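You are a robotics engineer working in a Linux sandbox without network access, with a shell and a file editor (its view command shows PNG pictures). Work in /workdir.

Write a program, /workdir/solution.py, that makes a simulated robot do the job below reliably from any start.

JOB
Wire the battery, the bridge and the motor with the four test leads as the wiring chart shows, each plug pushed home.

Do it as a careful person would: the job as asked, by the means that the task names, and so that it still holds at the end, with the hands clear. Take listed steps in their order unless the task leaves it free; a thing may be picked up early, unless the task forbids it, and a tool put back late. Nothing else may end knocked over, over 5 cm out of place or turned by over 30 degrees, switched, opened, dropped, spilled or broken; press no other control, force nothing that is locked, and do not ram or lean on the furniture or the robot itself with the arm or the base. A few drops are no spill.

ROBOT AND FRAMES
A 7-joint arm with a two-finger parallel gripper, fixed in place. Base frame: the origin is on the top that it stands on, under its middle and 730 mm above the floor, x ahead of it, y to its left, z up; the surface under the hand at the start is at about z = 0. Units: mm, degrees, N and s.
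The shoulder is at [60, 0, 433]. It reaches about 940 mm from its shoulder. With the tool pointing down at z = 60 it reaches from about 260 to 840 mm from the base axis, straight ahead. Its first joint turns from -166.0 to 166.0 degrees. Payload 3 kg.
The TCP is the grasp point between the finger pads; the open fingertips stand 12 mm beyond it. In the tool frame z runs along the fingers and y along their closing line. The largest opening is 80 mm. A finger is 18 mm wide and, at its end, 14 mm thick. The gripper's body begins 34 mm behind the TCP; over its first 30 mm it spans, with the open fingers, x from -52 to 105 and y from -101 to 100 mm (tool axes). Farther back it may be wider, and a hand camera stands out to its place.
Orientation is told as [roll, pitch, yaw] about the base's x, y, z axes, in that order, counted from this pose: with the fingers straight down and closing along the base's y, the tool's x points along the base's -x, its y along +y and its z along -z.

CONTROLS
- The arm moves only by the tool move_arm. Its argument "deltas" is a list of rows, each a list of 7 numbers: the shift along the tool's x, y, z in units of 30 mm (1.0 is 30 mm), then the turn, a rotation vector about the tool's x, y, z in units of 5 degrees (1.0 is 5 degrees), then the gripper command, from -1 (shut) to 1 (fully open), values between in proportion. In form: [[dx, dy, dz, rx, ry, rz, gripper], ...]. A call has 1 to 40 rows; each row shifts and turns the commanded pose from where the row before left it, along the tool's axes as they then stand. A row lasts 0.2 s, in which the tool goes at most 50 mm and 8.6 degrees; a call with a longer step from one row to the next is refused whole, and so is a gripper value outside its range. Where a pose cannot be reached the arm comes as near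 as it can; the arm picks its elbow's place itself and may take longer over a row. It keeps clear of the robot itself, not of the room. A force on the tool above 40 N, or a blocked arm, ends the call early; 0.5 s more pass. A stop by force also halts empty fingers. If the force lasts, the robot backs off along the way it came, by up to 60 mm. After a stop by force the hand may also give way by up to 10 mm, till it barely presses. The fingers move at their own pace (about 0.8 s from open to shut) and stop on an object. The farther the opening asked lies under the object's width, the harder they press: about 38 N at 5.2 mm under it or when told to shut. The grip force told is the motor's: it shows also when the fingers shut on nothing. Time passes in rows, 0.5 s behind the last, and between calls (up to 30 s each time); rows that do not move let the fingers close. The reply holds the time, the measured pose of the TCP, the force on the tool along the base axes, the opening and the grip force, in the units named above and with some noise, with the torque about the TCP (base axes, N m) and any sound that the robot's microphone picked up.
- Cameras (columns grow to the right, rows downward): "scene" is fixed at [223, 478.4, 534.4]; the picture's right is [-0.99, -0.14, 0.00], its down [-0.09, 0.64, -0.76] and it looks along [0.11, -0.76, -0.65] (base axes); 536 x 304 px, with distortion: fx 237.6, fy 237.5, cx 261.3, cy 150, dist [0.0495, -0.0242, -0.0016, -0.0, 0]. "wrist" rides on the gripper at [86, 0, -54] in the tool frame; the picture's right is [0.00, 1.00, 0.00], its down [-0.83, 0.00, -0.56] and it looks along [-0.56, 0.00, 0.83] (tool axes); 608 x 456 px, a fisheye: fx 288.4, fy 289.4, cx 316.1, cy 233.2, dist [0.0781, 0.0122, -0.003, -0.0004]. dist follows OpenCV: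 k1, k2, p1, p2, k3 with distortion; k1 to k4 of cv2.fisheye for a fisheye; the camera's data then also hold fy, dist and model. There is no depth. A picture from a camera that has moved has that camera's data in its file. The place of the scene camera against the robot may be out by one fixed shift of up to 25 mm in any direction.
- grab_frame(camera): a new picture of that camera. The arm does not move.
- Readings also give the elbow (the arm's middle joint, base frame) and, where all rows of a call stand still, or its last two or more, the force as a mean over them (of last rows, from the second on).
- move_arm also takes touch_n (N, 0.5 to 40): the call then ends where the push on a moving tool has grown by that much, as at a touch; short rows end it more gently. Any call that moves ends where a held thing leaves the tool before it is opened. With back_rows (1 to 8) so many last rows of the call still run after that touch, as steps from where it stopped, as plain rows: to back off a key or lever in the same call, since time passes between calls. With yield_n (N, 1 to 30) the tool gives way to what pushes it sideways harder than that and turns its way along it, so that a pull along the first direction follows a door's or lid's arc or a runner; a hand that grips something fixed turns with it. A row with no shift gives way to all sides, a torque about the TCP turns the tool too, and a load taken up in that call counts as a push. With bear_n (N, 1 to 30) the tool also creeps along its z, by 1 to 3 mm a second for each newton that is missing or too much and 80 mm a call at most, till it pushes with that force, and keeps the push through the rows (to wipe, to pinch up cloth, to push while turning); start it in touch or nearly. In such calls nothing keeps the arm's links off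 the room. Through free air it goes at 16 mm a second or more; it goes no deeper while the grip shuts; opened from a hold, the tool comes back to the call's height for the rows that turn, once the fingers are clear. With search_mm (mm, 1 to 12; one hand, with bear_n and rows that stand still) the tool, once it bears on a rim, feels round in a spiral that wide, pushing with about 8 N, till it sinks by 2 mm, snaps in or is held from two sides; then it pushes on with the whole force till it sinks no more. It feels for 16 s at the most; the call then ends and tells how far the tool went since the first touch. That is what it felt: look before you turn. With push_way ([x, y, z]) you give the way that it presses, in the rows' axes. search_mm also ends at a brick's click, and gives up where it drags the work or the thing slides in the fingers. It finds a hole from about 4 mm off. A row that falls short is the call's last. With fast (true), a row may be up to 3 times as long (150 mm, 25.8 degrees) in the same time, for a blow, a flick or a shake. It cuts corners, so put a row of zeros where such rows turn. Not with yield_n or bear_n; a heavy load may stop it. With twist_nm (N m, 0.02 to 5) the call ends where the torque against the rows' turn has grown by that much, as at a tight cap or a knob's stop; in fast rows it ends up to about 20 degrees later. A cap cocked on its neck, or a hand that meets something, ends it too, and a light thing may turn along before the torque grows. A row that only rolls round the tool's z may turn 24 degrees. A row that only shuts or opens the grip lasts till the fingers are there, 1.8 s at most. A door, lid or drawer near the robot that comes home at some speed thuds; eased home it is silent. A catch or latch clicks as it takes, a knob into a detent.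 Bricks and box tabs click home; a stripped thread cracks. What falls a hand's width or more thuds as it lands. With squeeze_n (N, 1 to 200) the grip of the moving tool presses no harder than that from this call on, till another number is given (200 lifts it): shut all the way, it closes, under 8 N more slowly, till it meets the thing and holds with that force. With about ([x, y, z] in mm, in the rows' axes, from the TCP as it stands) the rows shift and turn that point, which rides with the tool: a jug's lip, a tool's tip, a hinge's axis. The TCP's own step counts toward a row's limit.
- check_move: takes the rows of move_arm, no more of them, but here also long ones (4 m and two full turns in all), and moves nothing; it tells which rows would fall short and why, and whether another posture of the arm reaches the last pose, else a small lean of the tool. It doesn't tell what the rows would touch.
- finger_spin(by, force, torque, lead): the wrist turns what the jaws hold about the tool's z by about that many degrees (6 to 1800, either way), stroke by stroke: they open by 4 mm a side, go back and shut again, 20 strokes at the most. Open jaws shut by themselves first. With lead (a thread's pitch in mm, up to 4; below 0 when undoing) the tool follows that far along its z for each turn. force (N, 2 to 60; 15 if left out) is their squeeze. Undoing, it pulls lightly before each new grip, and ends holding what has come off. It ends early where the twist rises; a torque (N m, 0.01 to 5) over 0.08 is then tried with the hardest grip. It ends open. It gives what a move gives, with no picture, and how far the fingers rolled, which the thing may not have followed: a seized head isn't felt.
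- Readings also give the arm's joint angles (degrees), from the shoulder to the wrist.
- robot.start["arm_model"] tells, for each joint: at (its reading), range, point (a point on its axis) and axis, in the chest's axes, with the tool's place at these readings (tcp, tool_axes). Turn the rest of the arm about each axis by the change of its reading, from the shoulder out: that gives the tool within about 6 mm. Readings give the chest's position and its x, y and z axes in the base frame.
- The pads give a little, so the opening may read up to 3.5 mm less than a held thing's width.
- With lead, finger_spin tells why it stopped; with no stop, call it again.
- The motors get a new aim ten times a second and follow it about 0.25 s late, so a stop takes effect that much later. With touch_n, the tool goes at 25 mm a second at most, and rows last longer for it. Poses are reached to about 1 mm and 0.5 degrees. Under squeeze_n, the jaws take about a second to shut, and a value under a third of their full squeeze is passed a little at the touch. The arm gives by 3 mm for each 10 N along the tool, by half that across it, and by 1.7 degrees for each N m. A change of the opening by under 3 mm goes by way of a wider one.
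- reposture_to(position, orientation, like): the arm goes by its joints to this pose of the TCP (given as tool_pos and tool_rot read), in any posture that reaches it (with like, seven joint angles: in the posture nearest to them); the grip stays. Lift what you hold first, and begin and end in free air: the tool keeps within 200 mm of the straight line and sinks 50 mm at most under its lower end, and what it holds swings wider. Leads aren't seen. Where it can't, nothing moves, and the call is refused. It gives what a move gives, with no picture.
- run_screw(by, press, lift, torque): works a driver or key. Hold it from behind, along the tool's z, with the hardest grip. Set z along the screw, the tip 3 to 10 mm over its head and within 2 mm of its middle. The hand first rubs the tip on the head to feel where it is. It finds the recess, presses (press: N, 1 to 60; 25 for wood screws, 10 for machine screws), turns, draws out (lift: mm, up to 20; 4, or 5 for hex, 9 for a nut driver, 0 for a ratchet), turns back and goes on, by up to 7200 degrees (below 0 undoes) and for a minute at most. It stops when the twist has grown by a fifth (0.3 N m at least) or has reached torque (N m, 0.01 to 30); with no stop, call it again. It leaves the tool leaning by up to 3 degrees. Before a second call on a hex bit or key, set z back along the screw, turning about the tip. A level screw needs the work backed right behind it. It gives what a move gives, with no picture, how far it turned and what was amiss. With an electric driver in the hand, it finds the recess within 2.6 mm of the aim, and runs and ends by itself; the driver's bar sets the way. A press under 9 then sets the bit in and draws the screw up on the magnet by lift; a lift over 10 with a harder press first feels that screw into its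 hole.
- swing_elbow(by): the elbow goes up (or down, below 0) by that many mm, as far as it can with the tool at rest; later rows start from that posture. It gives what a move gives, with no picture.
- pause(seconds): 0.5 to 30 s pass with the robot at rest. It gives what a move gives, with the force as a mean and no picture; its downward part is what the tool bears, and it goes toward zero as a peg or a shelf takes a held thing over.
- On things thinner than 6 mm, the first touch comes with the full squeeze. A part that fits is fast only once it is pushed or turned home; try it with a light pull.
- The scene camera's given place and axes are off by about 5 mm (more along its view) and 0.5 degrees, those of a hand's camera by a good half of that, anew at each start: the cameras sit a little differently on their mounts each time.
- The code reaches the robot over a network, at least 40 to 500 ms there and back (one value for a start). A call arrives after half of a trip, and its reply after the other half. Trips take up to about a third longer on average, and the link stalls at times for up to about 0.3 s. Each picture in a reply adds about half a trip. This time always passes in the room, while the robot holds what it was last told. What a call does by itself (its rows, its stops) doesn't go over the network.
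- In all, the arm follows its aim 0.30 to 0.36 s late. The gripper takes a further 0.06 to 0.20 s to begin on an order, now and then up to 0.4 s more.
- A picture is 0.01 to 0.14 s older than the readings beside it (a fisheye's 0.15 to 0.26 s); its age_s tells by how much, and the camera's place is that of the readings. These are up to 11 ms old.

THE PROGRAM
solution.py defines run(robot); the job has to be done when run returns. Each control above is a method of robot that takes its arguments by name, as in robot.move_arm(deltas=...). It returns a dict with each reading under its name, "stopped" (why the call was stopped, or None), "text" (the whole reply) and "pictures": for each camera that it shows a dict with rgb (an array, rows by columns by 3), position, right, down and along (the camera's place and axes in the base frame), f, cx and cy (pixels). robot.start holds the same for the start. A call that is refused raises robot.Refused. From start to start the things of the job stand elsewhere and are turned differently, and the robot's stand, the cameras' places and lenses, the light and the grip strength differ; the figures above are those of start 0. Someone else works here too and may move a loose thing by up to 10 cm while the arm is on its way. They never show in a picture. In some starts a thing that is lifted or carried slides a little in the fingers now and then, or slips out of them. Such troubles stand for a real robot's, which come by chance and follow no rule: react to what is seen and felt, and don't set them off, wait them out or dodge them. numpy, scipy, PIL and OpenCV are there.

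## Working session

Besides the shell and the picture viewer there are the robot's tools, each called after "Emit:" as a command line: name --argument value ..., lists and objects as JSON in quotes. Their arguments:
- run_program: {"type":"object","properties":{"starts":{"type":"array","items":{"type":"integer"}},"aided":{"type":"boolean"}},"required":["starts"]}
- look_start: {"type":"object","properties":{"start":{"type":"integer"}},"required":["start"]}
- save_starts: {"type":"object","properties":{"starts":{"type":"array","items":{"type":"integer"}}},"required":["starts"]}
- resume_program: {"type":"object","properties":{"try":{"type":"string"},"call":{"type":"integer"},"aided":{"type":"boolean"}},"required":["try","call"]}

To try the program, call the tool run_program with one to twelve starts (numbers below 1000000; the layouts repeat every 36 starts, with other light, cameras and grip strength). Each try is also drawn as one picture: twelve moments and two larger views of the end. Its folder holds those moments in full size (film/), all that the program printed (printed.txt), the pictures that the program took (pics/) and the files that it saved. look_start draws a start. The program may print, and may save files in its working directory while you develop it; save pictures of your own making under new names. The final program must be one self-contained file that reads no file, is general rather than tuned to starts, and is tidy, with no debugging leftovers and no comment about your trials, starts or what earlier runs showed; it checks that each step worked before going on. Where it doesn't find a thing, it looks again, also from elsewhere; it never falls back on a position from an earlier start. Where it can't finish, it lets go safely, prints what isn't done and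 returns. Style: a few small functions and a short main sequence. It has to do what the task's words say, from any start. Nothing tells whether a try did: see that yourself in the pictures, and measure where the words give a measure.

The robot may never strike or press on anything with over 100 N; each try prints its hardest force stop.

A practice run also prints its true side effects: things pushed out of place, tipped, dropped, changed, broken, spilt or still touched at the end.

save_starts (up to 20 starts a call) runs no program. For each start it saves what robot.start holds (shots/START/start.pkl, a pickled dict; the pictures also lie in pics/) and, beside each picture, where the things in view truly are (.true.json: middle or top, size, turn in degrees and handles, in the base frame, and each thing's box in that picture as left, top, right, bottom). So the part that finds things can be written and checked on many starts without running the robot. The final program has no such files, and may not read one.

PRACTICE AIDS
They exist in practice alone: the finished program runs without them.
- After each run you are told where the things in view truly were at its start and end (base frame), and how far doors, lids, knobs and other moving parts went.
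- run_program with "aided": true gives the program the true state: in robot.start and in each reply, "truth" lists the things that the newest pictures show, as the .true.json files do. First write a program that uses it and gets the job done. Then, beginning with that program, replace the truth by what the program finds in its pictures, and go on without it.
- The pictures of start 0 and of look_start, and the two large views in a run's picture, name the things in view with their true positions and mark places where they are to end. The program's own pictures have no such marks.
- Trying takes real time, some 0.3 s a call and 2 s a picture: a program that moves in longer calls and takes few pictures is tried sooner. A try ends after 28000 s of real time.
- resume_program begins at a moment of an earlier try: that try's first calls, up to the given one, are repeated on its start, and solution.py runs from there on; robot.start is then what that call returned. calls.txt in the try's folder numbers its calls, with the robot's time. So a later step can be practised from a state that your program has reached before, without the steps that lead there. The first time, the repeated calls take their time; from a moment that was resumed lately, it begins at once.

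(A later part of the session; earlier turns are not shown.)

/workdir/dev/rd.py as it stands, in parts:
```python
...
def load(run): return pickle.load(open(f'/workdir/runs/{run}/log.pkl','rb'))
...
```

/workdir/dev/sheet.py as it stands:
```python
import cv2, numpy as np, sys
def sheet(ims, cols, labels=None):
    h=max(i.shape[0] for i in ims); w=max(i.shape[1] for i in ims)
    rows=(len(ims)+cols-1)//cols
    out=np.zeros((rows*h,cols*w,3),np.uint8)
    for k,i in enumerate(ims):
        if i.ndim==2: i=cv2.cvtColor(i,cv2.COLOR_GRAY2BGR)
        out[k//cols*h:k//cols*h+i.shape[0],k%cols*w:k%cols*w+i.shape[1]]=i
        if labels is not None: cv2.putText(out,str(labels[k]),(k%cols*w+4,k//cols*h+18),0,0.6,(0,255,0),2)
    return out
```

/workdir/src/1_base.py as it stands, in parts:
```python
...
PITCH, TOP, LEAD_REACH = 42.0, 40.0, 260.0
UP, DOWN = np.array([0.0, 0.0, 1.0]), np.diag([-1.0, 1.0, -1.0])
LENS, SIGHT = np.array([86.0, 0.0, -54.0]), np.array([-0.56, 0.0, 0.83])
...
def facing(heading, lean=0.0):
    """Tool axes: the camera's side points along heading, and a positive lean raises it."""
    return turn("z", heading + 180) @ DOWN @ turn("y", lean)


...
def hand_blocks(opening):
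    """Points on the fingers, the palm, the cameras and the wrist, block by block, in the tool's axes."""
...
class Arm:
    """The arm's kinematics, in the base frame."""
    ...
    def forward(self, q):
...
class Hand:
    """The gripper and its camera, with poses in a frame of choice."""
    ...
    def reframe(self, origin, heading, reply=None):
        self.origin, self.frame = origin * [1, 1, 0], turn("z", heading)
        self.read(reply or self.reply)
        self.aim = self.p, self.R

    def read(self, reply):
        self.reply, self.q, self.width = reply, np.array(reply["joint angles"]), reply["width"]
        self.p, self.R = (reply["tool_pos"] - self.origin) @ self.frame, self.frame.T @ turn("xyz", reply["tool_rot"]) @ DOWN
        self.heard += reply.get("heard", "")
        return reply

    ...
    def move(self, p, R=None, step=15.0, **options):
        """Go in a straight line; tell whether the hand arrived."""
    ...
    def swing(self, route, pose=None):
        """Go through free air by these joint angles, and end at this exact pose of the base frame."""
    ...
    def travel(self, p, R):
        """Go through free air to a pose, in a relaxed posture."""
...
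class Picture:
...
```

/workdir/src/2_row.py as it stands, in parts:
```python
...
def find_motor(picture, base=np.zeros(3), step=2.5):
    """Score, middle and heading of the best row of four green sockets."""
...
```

View /workdir/dev/a.png

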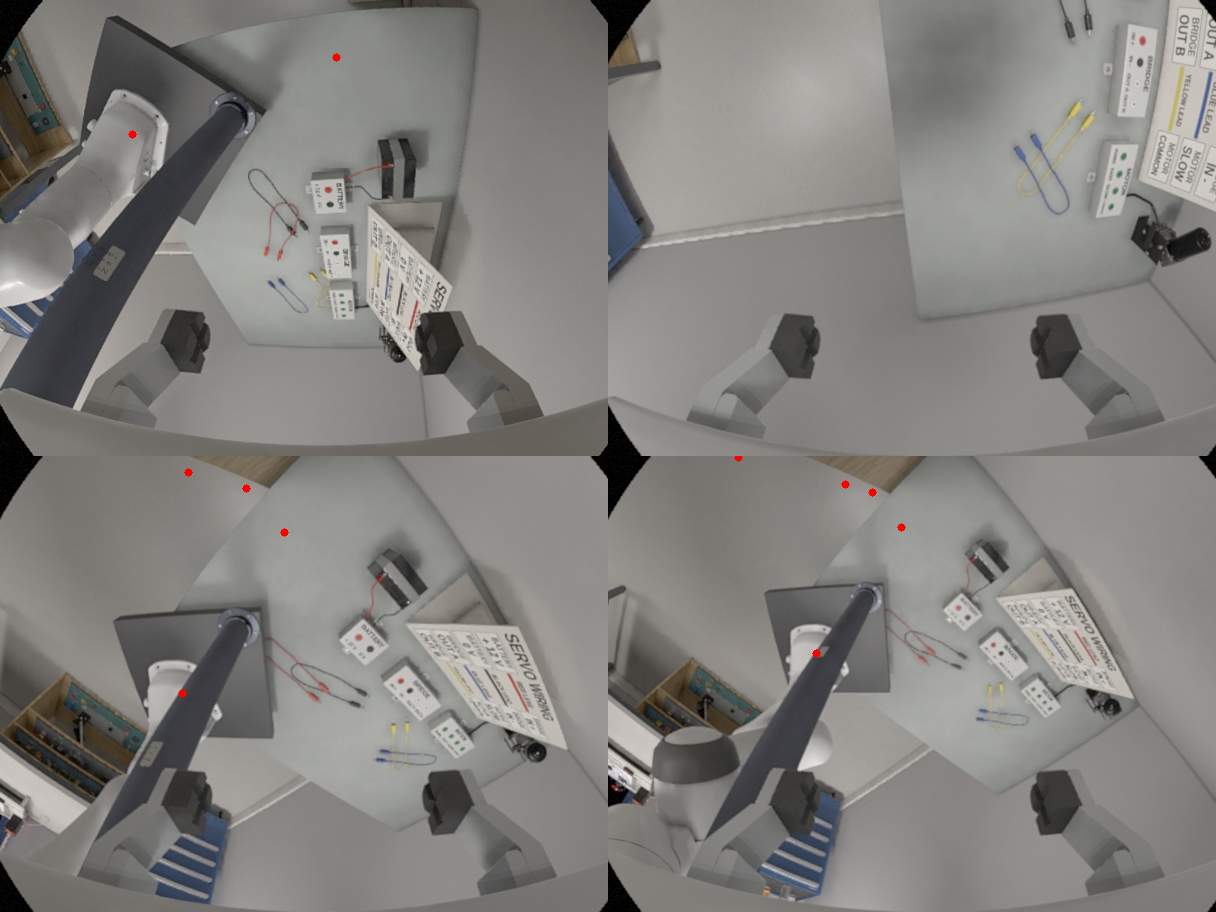

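```bash
cd /workdir/dev; cat > mast.py <<'EOF'
from rd import *
np.set_printoptions(suppress=True,linewidth=200)
a=Arm(load('011_start7')[0][2]); HP=np.concatenate(hand_blocks(80)[:-1])
def clear(Q):
    t,R,p,ax=a.forward(Q); out=[]
    for t,R,p,ax in zip(t,R,p,ax):
        w=p[5]; f=ax[4]*np.sign(ax[4]@(w-p[3])); left=np.cross(UP,f); side=ax[5]*np.sign(ax[5]@left)
        s=np.linspace(0,1,8)[:,None]
        pts=[(p[1]+s*(p[2]-p[1]),65),(p[3][None],75),(w-384*f+s*384*f,60),(w-240*f+s*240*f+side*80,40),(w+s*(t-R[:,2]*210-w),60),(t+HP@R.T,3)]
        P=np.concatenate([x for x,r in pts]); r=np.concatenate([[r]*len(x) for x,r in pts])
        d=np.hypot(P[:,0]+165,P[:,1]-165)
        mast=np.minimum(np.hypot((d-25).clip(0),(P[:,2]-900).clip(0)),np.hypot((d-60).clip(0),(np.abs(P[:,2]-942)-45).clip(0)))-r
        X=(P[:,0]+P[:,1])*.707; Y=(P[:,1]-P[:,0])*.707
        shelf=np.minimum(np.linalg.norm(np.c_[X+160,P[:,2]-690,250-Y].clip(0),axis=1),np.linalg.norm(np.c_[X+200,P[:,2]-900,300-Y].clip(0),axis=1))-r
        out.append([mast.min(),shelf.min(),(660-Y-r).min(),(1500-P[:,2]-r).min()])
    return np.array(out),t
if __name__=='__main__':
    from scipy.optimize import minimize
    A=np.array([45,-48,60,105,42,100,104.]); E=np.array([60,-15,-20,125,0,70,0.])
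    W0=np.array([[34,-32,67,72,33,30,90],[60,-20,85,35,20,50,70],[70,-15,-40,25,0,40,0]],float)
    def path(x):
        W=np.r_[[A],x.reshape(-1,7),[E]]
        return np.concatenate([np.linspace(u,v,9)[1:] for u,v in zip(W,W[1:])])
    def cost(x):
        Q=path(x); c,t=clear(Q)
        lim=(np.clip(15-np.minimum(Q-a.low,a.high-Q),0,None)**2).sum()
        return (np.clip(90-c,0,None)**2).sum()+lim*5+0.02*((x-W0.ravel())**2).sum()+ (np.diff(Q,axis=0)**2).sum()*0.3
    x=minimize(cost,W0.ravel(),method='L-BFGS-B',options=dict(maxiter=40,eps=0.05)).x
    x=np.round(x/5)*5; print(x.reshape(-1,7)); Q=path(x); c,t=clear(Q); print(np.c_[Q,t,c].round()[::2]); print(clear(A[None]))
EOF
time python mast.py
```

```text
[[150. -85.  30.  20.  35.  15.  90.]
 [ 95. -30.  30.  45.  20.  40.  60.]
 [ 75. -20. -10.  60.   5.  50.  15.]]Traceback (most recent call last):
  File "/workdir/dev/mast.py", line 29, in <module>
    x=np.round(x/5)*5; print(x.reshape(-1,7)); Q=path(x); c,t=clear(Q); print(np.c_[Q,t,c].round()[::2]); print(clear(A[None]))
                                                                              ~~~~~^^^^^^^
    res = self.concatenate(tuple(objs), axis=axis)
ValueError: all the input array dimensions except for the concatenation axis must match exactly, but along dimension 0, the array at index 0 has size 32 and the array at index 1 has size 3

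real	0m48.838s
user	0m52.893s
sys	0m0.312s
```

```bash
cd /workdir/dev; sed -i 's/return np.array(out),t$/return np.array(out),a.forward(Q)[0]/' mast.py; cat > m2.py <<'EOF'
from mast import *
def show(W,n=6):
    W=np.array(W,float); Q=np.concatenate([np.linspace(u,v,n+1)[1:] for u,v in zip(W,W[1:])]); c,t=clear(Q); print(np.c_[Q,a.forward(Q)[2][:,5],t,c].round().astype(int)); print()
A=[45,-48,60,105,42,100,104.]; E=[60,-15,-20,125,0,70,0.]
print(clear(np.array([A,[14,-45,96,110,48,72,94],[11,-45,104,113,50,64,93],[51,-51,66,157,53,63,75]],float))[0])
show([A,[150,-85,30,20,35,15,90],[95,-30,30,45,20,40,60],E])
show([A,[34,-32,67,72,33,30,90],[60,-20,85,35,20,50,70],[70,-15,-40,25,0,40,0]])
show([A,[85,-55,35,85,35,60,90],[95,-50,10,65,20,50,60],[70,-35,-20,70,0,50,0],E])
EOF
python m2.py
```

```text
[[  2.42624949   0.8559294  121.74383437 628.355861  ]
 [  4.38210276 -10.71989105  30.01656051 737.04905294]
 [  9.68271319 -21.22015179  26.66665276 749.61152049]
 [-48.45170398   9.73254627 278.91477514 737.92546339]]
[[  62  -54   55   91   41   86  102 -355   34  880 -450  190  751  112  -59  132  511]
 [  80  -60   50   77   40   72   99 -319 -220  917 -502  -91  897  189   12  331  447]
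 [  98  -66   45   62   38   58   97 -156 -443  908 -365 -431  992  189  290  637  403]
 [ 115  -73   40   48   37   43   95  102 -568  851  -25 -686  996  189  290  637  433]
 [ 132  -79   35   34   36   29   92  389 -554  749  422 -727  889  189  290  637  582]
 [ 150  -85   30   20   35   15   90  625 -405  612  804 -520  685  189  290  637  780]
 [ 141  -76   30   24   32   19   85  507 -470  742  630 -613  865  189  290  637  609]
 [ 132  -67   30   28   30   23   80  367 -490  860  423 -634 1024  189  290  637  457]
 [ 122  -58   30   32   28   28   75  223 -460  961  210 -577 1152  189  290  637  322]
 [ 113  -48   30   37   25   32   70   90 -381 1039   20 -448 1242  189  290  637  221]
 [ 104  -39   30   41   22   36   65  -14 -261 1093 -123 -261 1290  189  290  637  161]
 [  95  -30   30   45   20   40   60  -79 -114 1120 -203  -41 1293  189  285  506  136]
 [  89  -28   22   58   17   45   50  -75   32 1111 -176  188 1238   93  261  385  175]
 [  83  -25   13   72   13   50   40  -19  164 1073  -69  375 1133   24  250  307  264]
 [  78  -22    5   85   10   55   30   76  259 1006   87  483  989   49  281  318  355]
 [  72  -20   -3   98    7   60   20  189  303  916  247  498  821  101  287  397  463]
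 [  66  -18  -12  112    3   65   10  295  293  811  370  430  649  167  280  519  596]
 [  60  -15  -20  125    0   70    0  372  237  699  424  306  491  189  273  627  605]]

[[  43  -45   61  100   40   88  102 -281  251  831 -320  382  652    4    1   79  585]
 [  41  -43   62   94   39   77   99 -284  253  854 -339  421  715    3    3   50  541]
 [  40  -40   64   88   38   65   97 -285  254  879 -354  448  787   -2    8   38  499]
 [  38  -37   65   83   36   53   95 -282  254  904 -363  461  867  -22   15   37  460]
 [  36  -35   66   78   34   42   92 -276  252  930 -363  458  950  -43   23   48  419]
 [  34  -32   67   72   33   30   90 -267  248  955 -353  441 1034  -58   32   79  358]
 [  38  -30   70   66   31   33   87 -295  197  976 -412  373 1055  -30    7   85  335]
 [  43  -28   73   60   29   37   83 -311  142  997 -454  297 1077    2   22  111  313]
 [  47  -26   76   54   26   40   80 -315   85 1018 -478  216 1100   34   52  153  290]
 [  51  -24   79   47   24   43   77 -305   29 1039 -485  134 1125   66   85  203  268]
 [  56  -22   82   41   22   47   73 -283  -22 1059 -474   56 1149   95  130  261  246]
 [  60  -20   85   35   20   50   70 -249  -67 1077 -446  -16 1173  122  169  325  225]
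 [  62  -19   64   33   17   48   58 -181  -20 1109 -333   80 1241   91  197  339  175]
 [  63  -18   43   32   13   47   47 -102    5 1133 -195  132 1293   96  222  408  142]
 [  65  -18   22   30   10   45   35  -23    7 1147  -50  139 1327  115  252  485  125]
 [  67  -17    2   28    7   43   23   49  -11 1152   83  103 1343  125  281  573  121]
 [  68  -16  -19   27    3   42   12  106  -46 1149  189   32 1343  145  284  631  126]
 [  70  -15  -40   25    0   40    0  144  -89 1142  258  -58 1333  171  285  637  141]]

[[  52  -49   56  102   41   93  102 -290  191  843 -334  316  662   25  -19  111  574]
 [  58  -50   52   98   40   87   99 -297  131  878 -366  285  729   18  -40  120  522]
 [  65  -52   48   95   38   80   97 -292   68  910 -389  241  801   39  -14  150  474]
 [  72  -53   43   92   37   73   95 -277    5  939 -400  183  876   69   -3  201  431]
 [  78  -54   39   88   36   67   92 -251  -57  965 -395  115  951   98   -3  260  395]
 [  85  -55   35   85   35   60   90 -214 -115  988 -373   40 1023  125   65  341  350]
 [  87  -54   31   82   32   58   85 -179 -127 1012 -331   26 1072  115  116  385  309]
 [  88  -53   27   78   30   57   80 -143 -139 1033 -286   12 1117  103  166  432  274]
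 [  90  -52   22   75   28   55   75 -106 -150 1051 -237   -2 1157  119  220  475  240]
 [  92  -52   18   72   25   53   70  -68 -160 1066 -186  -16 1193  151  277  517  211]
 [  93  -51   14   68   22   52   65  -31 -170 1078 -133  -31 1223  182  290  562  188]
 [  95  -50   10   65   20   50   60    6 -179 1087  -78  -47 1248  189  290  610  171]
 [  91  -48    5   66   17   50   50   27 -136 1097  -24   16 1254  189  290  613  168]
 [  87  -45    0   67   13   50   40   54 -100 1102   40   67 1252  189  290  607  172]
 [  82  -42   -5   68   10   50   30   86  -70 1103  111  104 1243  189  290  619  185]
 [  78  -40  -10   68    7   50   20  122  -49 1101  186  125 1229  189  290  633  206]
 [  74  -38  -15   69    3   50   10  161  -36 1095  262  130 1209  189  289  637  235]
 [  70  -35  -20   70    0   50    0  200  -31 1087  335  119 1185  189  285  637  261]
 [  68  -32  -20   79    0   53    0  241   45 1051  386  213 1092  185  283  637  303]
 [  67  -28  -20   88    0   57    0  280  111 1000  425  282  981  177  281  637  362]
 [  65  -25  -20   98    0   60    0  315  164  936  451  325  857  180  279  637  439]
 [  63  -22  -20  107    0   63    0  343  203  862  460  342  729  189  276  636  531]
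 [  62  -18  -20  116    0   67    0  363  227  782  451  335  605  189  274  630  602]
 [  60  -15  -20  125    0   70    0  372  237  699  424  306  491  189  273  627  605]]
```

```bash
cd /workdir/dev; cat > m2.py <<'EOF'
from mast import *
from scipy.optimize import minimize
def show(W,n=5):
    W=np.array(W,float); Q=np.concatenate([np.linspace(u,v,n+1)[1:] for u,v in zip(W,W[1:])]); c,t=clear(Q); print(np.c_[Q,a.forward(Q)[2][:,5],t,c].round().astype(int)); print()
A=np.array([35,-45,70,100,42,95,100.]); E=np.array([60,-15,-20,125,0,70,0.]); print(a.forward(A[None])[0])
W0=np.array([[45,-40,62,85,38,55,98],[85,-50,35,80,30,40,80],[80,-40,-10,65,5,45,20]],float)
def path(x):
    W=np.r_[[A],x.reshape(-1,7),[E]]
    return np.concatenate([np.linspace(u,v,7)[1:] for u,v in zip(W,W[1:])])
def cost(x):
    Q=path(x); c,t=clear(Q)
    return (np.clip([45,70,70,150]-c,0,None)**2).sum()+0.5*((x-W0.ravel())**2).sum()
x=minimize(cost,W0.ravel(),method='L-BFGS-B',options=dict(maxiter=30,eps=0.05)).x
W=np.round(x.reshape(-1,7)/5)*5; print(W); show([[11,-45,104,113,50,64,93],A,*W,E])
EOF
python m2.py
```

```text
[[-315.91272696  388.48278142  577.09203935]]
[[ 55. -40.  55. 100.  45.  60. 105.]
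 [110. -70.  10.  30.  35.  35.  80.]
 [ 80. -40. -10.  65.   5.  45.  20.]]
[[  16  -45   97  110   48   70   94 -284  388  575 -295  478  368   14  -20   22  739]
 [  21  -45   90  108   47   76   96 -292  373  627 -306  463  421   12  -27   23  729]
 [  25  -45   84  105   45   83   97 -297  353  679 -314  443  474   13  -25   31  719]
 [  30  -45   77  103   44   89   99 -298  327  731 -318  418  526   14  -12   46  704]
 [  35  -45   70  100   42   95  100 -294  297  782 -316  388  577    9   -8   68  653]
 [  39  -44   67  100   43   88  101 -290  279  800 -331  396  612    8   -1   59  622]
 [  43  -43   64  100   43   81  102 -285  262  817 -343  401  649    4    2   55  592]
 [  47  -42   61  100   44   74  103 -278  247  833 -353  403  689   -3    8   57  565]
 [  51  -41   58  100   44   67  104 -270  233  848 -359  403  731   -8   16   64  540]
 [  55  -40   55  100   45   60  105 -261  220  861 -361  401  774  -12   22   77  517]
 [  66  -46   46   86   43   55  100 -277   58  958 -414  236  963   32   14  167  399]
 [  77  -52   37   72   41   50   95 -232 -135 1015 -390   -6 1111  184  120  371  286]
 [  88  -58   28   58   39   45   90 -123 -323 1018 -267 -279 1185  189  290  627  235]
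 [  99  -64   19   44   37   40   85   39 -473  964  -53 -522 1163  189  290  637  294]
 [ 110  -70   10   30   35   35   80  225 -557  857  216 -682 1043  189  290  637  439]
 [ 104  -64    6   37   29   37   68  155 -488  949  126 -555 1162  189  290  637  314]
 [  98  -58    2   44   23   39   56  105 -395 1023   74 -397 1246  189  290  637  221]
 [  92  -52   -2   51   17   41   44   81 -287 1075   66 -225 1290  189  290  637  169]
 [  86  -46   -6   58   11   43   32   86 -175 1103  102  -57 1294  189  290  637  155]
 [  80  -40  -10   65    5   45   20  118  -68 1107  177   86 1259  189  290  637  183]
 [  76  -35  -12   77    4   50   16  166   50 1074  253  241 1153  167  290  587  272]
 [  72  -30  -14   89    3   55   12  225  144 1009  332  342 1004  156  287  563  350]
 [  68  -25  -16  101    2   60    8  285  208  919  395  382  830  161  283  573  459]
 [  64  -20  -18  113    1   65    4  337  238  812  429  366  652  189  277  604  593]
 [  60  -15  -20  125    0   70    0  372  237  699  424  306  491  189  273  627  605]]
```

```bash
cd /workdir/src; cat > x1.py <<'EOF'


def run(robot):
    hand = Hand(robot)
    hand.move(hand.p * [1, 1, 0] + 380 * UP, step=25)
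    hand.swing(np.array(W, float))
    hand.reframe(*max((find_motor(Picture(data)) for data in hand.robot.start["pictures"].values()), key=lambda found: found[0])[1:])
    R = facing(-90, 15); p = np.array([-240, -60, TOP]) - R @ (LENS + SIGHT * 350)
    hand.travel(p, R)
W = [[35, -45, 70, 100, 42, 95, 100], [46, -43, 62, 95, 42, 55, 100], [66, -49, 48, 90, 38, 45, 95], [85, -55, 35, 85, 35, 40, 90],
     [80, -40, -10, 65, 5, 45, 20], [70, -28, -15, 95, 0, 58, 10], [60, -15, -20, 125, 0, 70, 0]]
EOF
cat 1_base.py 2_row.py x1.py ../dev/wrap.py > ../solution.py; cd ../dev; python -c "
from mast import *
exec(open('../src/x1.py').read())
W=np.array(W,float); Q=np.concatenate([np.linspace(u,v,4)[1:] for u,v in zip(W,W[1:])]); c,t=clear(Q); print(np.c_[Q,a.forward(Q)[2][:,5],t,c].round().astype(int))"
```

```text
[[  39  -44   67   98   42   82  100 -298  274  805 -344  414  635   14   -8   42  605]
 [  42  -44   65   97   42   68  100 -300  251  828 -368  426  705   17   -7   34  560]
 [  46  -43   62   95   42   55  100 -300  227  851 -386  425  785   18  -12   44  520]
 [  53  -45   57   93   41   52   98 -308  172  878 -407  370  844   16  -33   70  485]
 [  59  -47   53   92   39   48   97 -306  113  905 -420  307  904   31  -36  110  453]
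 [  66  -49   48   90   38   45   95 -296   53  930 -422  237  963   52    7  165  410]
 [  72  -51   44   88   37   43   93 -278   -5  951 -414  164 1010   84   12  228  373]
 [  79  -53   39   87   36   42   92 -251  -62  971 -393   90 1055  110   51  302  338]
 [  85  -55   35   85   35   40   90 -214 -115  988 -359   17 1097  146  104  373  302]
 [  83  -50   20   78   25   42   67 -102  -78 1056 -189   76 1194  100  254  450  213]
 [  82  -45    5   72   15   43   43   14  -62 1094   -2  103 1247  178  290  550  177]
 [  80  -40  -10   65    5   45   20  118  -68 1107  177   86 1259  189  290  637  183]
 [  77  -36  -12   75    3   49   17  157   30 1082  241  217 1174  172  290  596  258]
 [  73  -32  -13   85    2   54   13  204  113 1035  308  310 1058  159  288  569  321]
 [  70  -28  -15   95    0   58   10  254  176  969  369  362  920  154  285  569  398]
 [  67  -24  -17  105    0   62    7  303  219  887  412  378  771  169  281  585  500]
 [  63  -19  -18  115    0   66    3  344  239  795  432  357  625  189  276  612  602]
 [  60  -15  -20  125    0   70    0  372  237  699  424  306  491  189  273  627  605]]
```

Emit:
run_program --starts '[7,17,22,35]' --aided true

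```text
start 7: the program ran to its end; ended at 19 s after 10 calls; force stops 0; side effects: none; picture: runs/013_start7/film.png
truly, at the start (base frame, mm): red test lead middle [-23.0, 256.0, 3.0]; red test plug middle [81.0, 325.0, 6.0], turned -44.0 degrees; red test plug middle [49.0, 352.0, 6.0], turned -47.0 degrees; black test lead middle [30.0, 343.0, 2.0]; black test plug middle [106.0, 442.0, 6.0], turned -24.0 degrees; black test plug middle [65.0, 457.0, 6.0], turned -33.0 degrees; blue test lead middle [341.0, 665.0, 4.0]; blue test plug middle [339.0, 543.0, 6.0], turned 169.0 degrees; blue test plug middle [298.0, 550.0, 6.0], turned 169.0 degrees; yellow test lead middle [308.0, 607.0, 2.0]; yellow test plug middle [193.0, 564.0, 6.0], turned 101.0 degrees; yellow test plug middle [185.0, 606.0, 6.0], turned 101.0 degrees; wiring chart middle [-56.0, 759.0, 133.0], turned 45.0 degrees
truly, at the end (base frame, mm): red test lead middle [-23.0, 256.0, 3.0]; red test plug middle [81.0, 325.0, 6.0], turned -44.0 degrees; red test plug middle [49.0, 352.0, 6.0], turned -47.0 degrees; black test lead middle [30.0, 343.0, 2.0]; black test plug middle [106.0, 442.0, 6.0], turned -24.0 degrees; black test plug middle [65.0, 457.0, 6.0], turned -33.0 degrees; blue test lead middle [341.0, 665.0, 4.0]; blue test plug middle [339.0, 543.0, 6.0], turned 169.0 degrees; blue test plug middle [298.0, 550.0, 6.0], turned 169.0 degrees; yellow test lead middle [308.0, 607.0, 2.0]; yellow test plug middle [193.0, 564.0, 6.0], turned 101.0 degrees; yellow test plug middle [185.0, 606.0, 6.0], turned 101.0 degrees; wiring chart middle [-56.0, 759.0, 133.0], turned 45.0 degrees

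start 17: the program ran to its end; ended at 20 s after 10 calls; force stops 0; side effects: none; picture: runs/013_start17/film.png
truly, at the start (base frame, mm): red test lead middle [102.0, 421.0, 2.0]; red test plug middle [178.0, 517.0, 6.0], turned -28.0 degrees; red test plug middle [141.0, 538.0, 6.0], turned -29.0 degrees; black test lead middle [57.0, 345.0, 3.0]; black test plug middle [127.0, 447.0, 6.0], turned -26.0 degrees; black test plug middle [87.0, 462.0, 6.0], turned -29.0 degrees; blue test lead middle [377.0, 599.0, 2.0]; blue test plug middle [308.0, 498.0, 6.0], turned 136.0 degrees; blue test plug middle [278.0, 528.0, 6.0], turned 136.0 degrees; yellow test lead middle [313.0, 666.0, 2.0]; yellow test plug middle [223.0, 582.0, 6.0], turned 123.0 degrees; yellow test plug middle [200.0, 617.0, 6.0], turned 123.0 degrees; wiring chart middle [-79.0, 714.0, 133.0], turned 40.0 degrees
truly, at the end (base frame, mm): red test lead middle [102.0, 421.0, 2.0]; red test plug middle [178.0, 517.0, 6.0], turned -28.0 degrees; red test plug middle [141.0, 538.0, 6.0], turned -29.0 degrees; black test lead middle [57.0, 345.0, 3.0]; black test plug middle [127.0, 447.0, 6.0], turned -26.0 degrees; black test plug middle [87.0, 462.0, 6.0], turned -29.0 degrees; blue test lead middle [377.0, 599.0, 2.0]; blue test plug middle [308.0, 498.0, 6.0], turned 136.0 degrees; blue test plug middle [278.0, 528.0, 6.0], turned 136.0 degrees; yellow test lead middle [313.0, 666.0, 2.0]; yellow test plug middle [223.0, 582.0, 6.0], turned 123.0 degrees; yellow test plug middle [200.0, 617.0, 6.0], turned 123.0 degrees; wiring chart middle [-79.0, 714.0, 133.0], turned 40.0 degrees

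start 22: the program ran to its end; ended at 17 s after 10 calls; force stops 0; side effects: none; picture: runs/013_start22/film.png
truly, at the start (base frame, mm): red test lead middle [151.0, 347.0, 2.0]; red test plug middle [239.0, 434.0, 6.0], turned -35.0 degrees; red test plug middle [204.0, 458.0, 6.0], turned -35.0 degrees; black test lead middle [13.0, 427.0, 2.0]; black test plug middle [120.0, 463.0, 6.0], turned -77.0 degrees; black test plug middle [111.0, 504.0, 6.0], turned -77.0 degrees; blue test lead middle [385.0, 582.0, 2.0]; blue test plug middle [287.0, 509.0, 6.0], turned 117.0 degrees; blue test plug middle [268.0, 547.0, 6.0], turned 117.0 degrees; yellow test lead middle [303.0, 645.0, 2.0]; yellow test plug middle [195.0, 588.0, 6.0], turned 108.0 degrees; yellow test plug middle [182.0, 628.0, 6.0], turned 108.0 degrees; wiring chart middle [-30.0, 783.0, 133.0], turned 45.0 degrees
truly, at the end (base frame, mm): red test lead middle [151.0, 347.0, 2.0]; red test plug middle [239.0, 434.0, 6.0], turned -35.0 degrees; red test plug middle [204.0, 458.0, 6.0], turned -35.0 degrees; black test lead middle [13.0, 427.0, 2.0]; black test plug middle [120.0, 463.0, 6.0], turned -77.0 degrees; black test plug middle [111.0, 504.0, 6.0], turned -77.0 degrees; blue test lead middle [385.0, 582.0, 2.0]; blue test plug middle [287.0, 509.0, 6.0], turned 117.0 degrees; blue test plug middle [268.0, 547.0, 6.0], turned 117.0 degrees; yellow test lead middle [303.0, 645.0, 2.0]; yellow test plug middle [195.0, 588.0, 6.0], turned 108.0 degrees; yellow test plug middle [182.0, 628.0, 6.0], turned 108.0 degrees; wiring chart middle [-30.0, 783.0, 133.0], turned 45.0 degrees

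start 35: the program ran to its end; ended at 20 s after 10 calls; force stops 0; side effects: none; picture: runs/013_start35/film.png
truly, at the start (base frame, mm): red test lead middle [81.0, 417.0, 7.0]; red test plug middle [200.0, 437.0, 6.0], turned -71.0 degrees; red test plug middle [187.0, 477.0, 6.0], turned -71.0 degrees; black test lead middle [16.0, 344.0, 2.0]; black test plug middle [79.0, 450.0, 6.0], turned -20.0 degrees; black test plug middle [39.0, 465.0, 6.0], turned -20.0 degrees; blue test lead middle [365.0, 649.0, 2.0]; blue test plug middle [331.0, 532.0, 6.0], turned 154.0 degrees; blue test plug middle [294.0, 550.0, 6.0], turned 154.0 degrees; yellow test lead middle [256.0, 701.0, 2.0]; yellow test plug middle [196.0, 610.0, 6.0], turned 159.0 degrees; yellow test plug middle [156.0, 625.0, 6.0], turned 159.0 degrees
truly, at the end (base frame, mm): red test lead middle [81.0, 417.0, 7.0]; red test plug middle [200.0, 437.0, 6.0], turned -71.0 degrees; red test plug middle [187.0, 477.0, 6.0], turned -71.0 degrees; black test lead middle [16.0, 344.0, 2.0]; black test plug middle [79.0, 450.0, 6.0], turned -20.0 degrees; black test plug middle [39.0, 465.0, 6.0], turned -20.0 degrees; blue test lead middle [365.0, 649.0, 2.0]; blue test plug middle [331.0, 532.0, 6.0], turned 154.0 degrees; blue test plug middle [294.0, 550.0, 6.0], turned 154.0 degrees; yellow test lead middle [256.0, 701.0, 2.0]; yellow test plug middle [196.0, 610.0, 6.0], turned 159.0 degrees; yellow test plug middle [156.0, 625.0, 6.0], turned 159.0 degrees; wiring chart middle [-40.0, 759.0, 133.0], turned 44.0 degrees
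```

```bash
cd /workdir; for r in runs/013*; do echo $r; cut -c1-200 $r/trace.txt; done
```

```text
runs/013_start17
1 1.8 move5  [-259.6,496.7,379.2] [0.1,0.0,0.1] F[0.3,-0.2,-0.1] w80.0/0 q[13,-49,93,110,52,75,90]  
2 3.5 repo  [-316.0,388.2,576.9] [1.6,0.3,3.8] F[-0.1,0.4,0.7] w80.0/0 q[35,-45,70,100,42,95,100]  
3 5.5 repo  [-385.0,424.5,784.6] [48.7,10.9,15.7] F[-0.5,0.2,-0.3] w80.0/0 q[46,-43,62,95,42,55,100]  
4 7.1 repo  [-421.6,236.4,963.6] [75.4,2.8,33.0] F[-0.8,-0.4,0.4] w80.0/0 q[66,-49,48,90,39,45,95]  
5 8.7 repo  [-358.7,16.7,1097.6] [96.1,-5.2,44.9] F[0.5,-0.9,0.5] w80.0/0 q[84,-56,35,85,36,41,89]  
6 11.6 repo  [177.5,86.8,1259.2] [126.9,-55.5,-47.9] F[-0.6,-0.7,0.0] w80.0/0 q[79,-40,-10,65,6,45,19]  
7 13.4 repo  [369.3,362.6,919.6] [24.2,-50.8,31.6] F[0.4,0.2,0.1] w80.0/0 q[69,-28,-14,95,1,58,9]  
8 15.3 repo  [425.2,305.8,491.2] [5.4,0.6,40.9] F[0.2,-0.2,0.5] w80.0/0 q[59,-15,-19,125,1,70,-1]  
9 17.2 repo  [275.5,414.2,394.4] [-3.2,6.8,86.7] F[-0.5,-0.1,0.4] w80.0/0 q[70,-9,-6,133,-7,61,-18]  
10 19.8 repo  [128.0,520.7,297.0] [0.0,15.2,135.0] F[0.1,0.1,-0.7] w80.0/0 q[85,11,1,123,-14,56,-40]  
real 17.18788504600525
runs/013_start22
1 1.5 move4  [-253.9,498.7,379.7] [0.1,0.0,0.1] F[-0.1,0.0,0.3] w79.9/0 q[13,-49,93,110,52,75,89]  
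2 3.0 repo  [-315.9,388.8,577.6] [1.8,0.3,3.9] F[0.3,0.2,0.7] w79.9/0 q[35,-45,70,100,42,95,100]  
3 4.9 repo  [-385.4,424.4,784.8] [48.9,11.0,15.7] F[-0.3,0.9,-0.5] w79.9/0 q[46,-43,62,95,42,55,100]  
4 6.3 repo  [-421.5,236.3,964.0] [75.4,2.7,33.1] F[-0.4,-0.5,0.1] w79.9/0 q[66,-49,48,90,39,45,95]  
5 7.8 repo  [-358.8,16.7,1098.1] [96.0,-5.3,44.8] F[0.3,-0.3,0.0] w79.9/0 q[84,-55,35,84,36,41,89]  
6 10.3 repo  [178.2,86.3,1259.4] [127.1,-55.4,-48.1] F[0.4,-0.3,-0.7] w79.9/0 q[79,-40,-10,65,6,45,19]  
7 12.1 repo  [369.7,362.4,920.1] [24.5,-50.5,31.4] F[-0.3,0.1,0.0] w79.9/0 q[69,-28,-14,95,1,58,9]  
8 13.8 repo  [425.0,305.6,491.1] [5.2,0.6,40.9] F[-0.2,-0.3,-0.1] w79.9/0 q[59,-15,-19,125,0,70,-1]  
9 15.8 repo  [282.5,430.2,394.3] [-3.4,6.9,86.6] F[0.4,0.6,0.1] w79.9/0 q[70,-6,-5,130,-7,61,-18]  
10 17.3 repo  [139.8,554.4,296.9] [-0.1,15.0,135.2] F[0.1,0.2,-0.6] w79.9/0 q[83,16,2,116,-14,58,-42]  
real 15.419209241867065
runs/013_start35
1 1.4 move3  [-84.0,325.1,380.4] [0.1,0.0,0.0] F[-0.4,0.2,-0.2] w79.9/0 q[54,-55,57,153,46,72,77]  
2 4.2 repo  [-315.7,388.8,577.5] [1.5,0.2,3.6] F[-0.6,0.3,-0.6] w79.9/0 q[35,-44,70,100,41,94,101]  
3 6.3 repo  [-385.7,424.8,784.8] [48.8,11.0,15.9] F[-0.3,-1.3,-0.3] w79.9/0 q[46,-43,62,95,42,55,100]  
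4 8.0 repo  [-421.7,236.2,962.9] [75.2,2.6,32.8] F[-0.1,-0.3,0.6] w79.9/0 q[66,-49,48,90,38,46,95]  
5 9.7 repo  [-358.6,16.7,1097.3] [96.1,-5.0,44.9] F[-0.5,-0.7,0.0] w79.9/0 q[84,-56,35,85,37,41,89]  
6 12.6 repo  [177.8,86.7,1259.4] [126.7,-55.6,-48.0] F[0.4,-0.4,0.1] w79.9/0 q[79,-40,-10,65,6,45,19]  
7 14.6 repo  [369.8,362.5,919.1] [23.8,-50.4,32.0] F[-0.4,0.4,-0.1] w79.9/0 q[69,-28,-14,95,1,58,9]  
8 16.6 repo  [424.6,305.7,490.8] [5.0,0.7,40.5] F[0.2,0.3,0.4] w79.9/0 q[59,-15,-19,125,0,70,0]  
9 18.6 repo  [271.9,414.3,393.3] [-2.9,6.9,85.5] F[-0.6,1.1,-0.3] w79.9/0 q[70,-9,-5,133,-7,61,-17]  
10 20.3 repo  [119.9,522.9,296.9] [-0.1,15.1,133.8] F[-0.2,0.4,0.4] w79.9/0 q[90,12,-3,123,-13,56,-39]  
real 18.328142404556274
runs/013_start7
1 1.3 move3  [-276.4,487.8,379.1] [0.1,0.1,0.1] F[0.9,-0.3,-0.1] w80.2/0 q[14,-45,96,110,48,72,94]  
2 2.9 repo  [-315.8,388.2,577.3] [1.6,0.3,3.7] F[-0.1,0.7,-0.2] w80.2/0 q[36,-44,70,100,41,94,100]  
3 4.7 repo  [-385.1,424.9,784.5] [49.0,11.2,16.0] F[-0.2,-0.9,-0.2] w80.2/0 q[46,-43,62,95,42,55,100]  
4 7.1 repo  [-421.2,238.0,962.3] [75.4,2.7,32.9] F[-0.3,0.8,0.2] w80.2/0 q[66,-49,48,90,39,45,94]  
5 8.5 repo  [-358.6,17.4,1096.8] [96.2,-5.0,45.0] F[0.6,-0.1,0.3] w80.2/0 q[84,-56,35,85,36,40,89]  
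6 11.9 repo  [176.9,86.5,1259.8] [126.8,-55.2,-47.7] F[0.0,0.4,0.1] w80.2/0 q[79,-40,-10,65,6,45,20]  
7 13.6 repo  [369.0,362.5,919.5] [24.4,-50.7,31.3] F[0.0,-0.1,-0.3] w80.2/0 q[69,-28,-14,95,1,58,10]  
8 15.4 repo  [424.1,305.7,490.9] [5.3,0.9,40.7] F[0.3,0.3,0.3] w80.2/0 q[59,-15,-19,125,0,70,0]  
9 17.1 repo  [265.3,419.8,394.2] [-3.2,7.4,86.4] F[-0.4,0.3,-0.4] w80.2/0 q[70,-8,-4,132,-7,62,-17]  
10 18.8 repo  [106.8,534.3,296.8] [0.0,15.0,135.2] F[0.4,-0.3,0.4] w80.2/0 q[85,13,3,121,-14,57,-38]  
real 15.904488325119019
```

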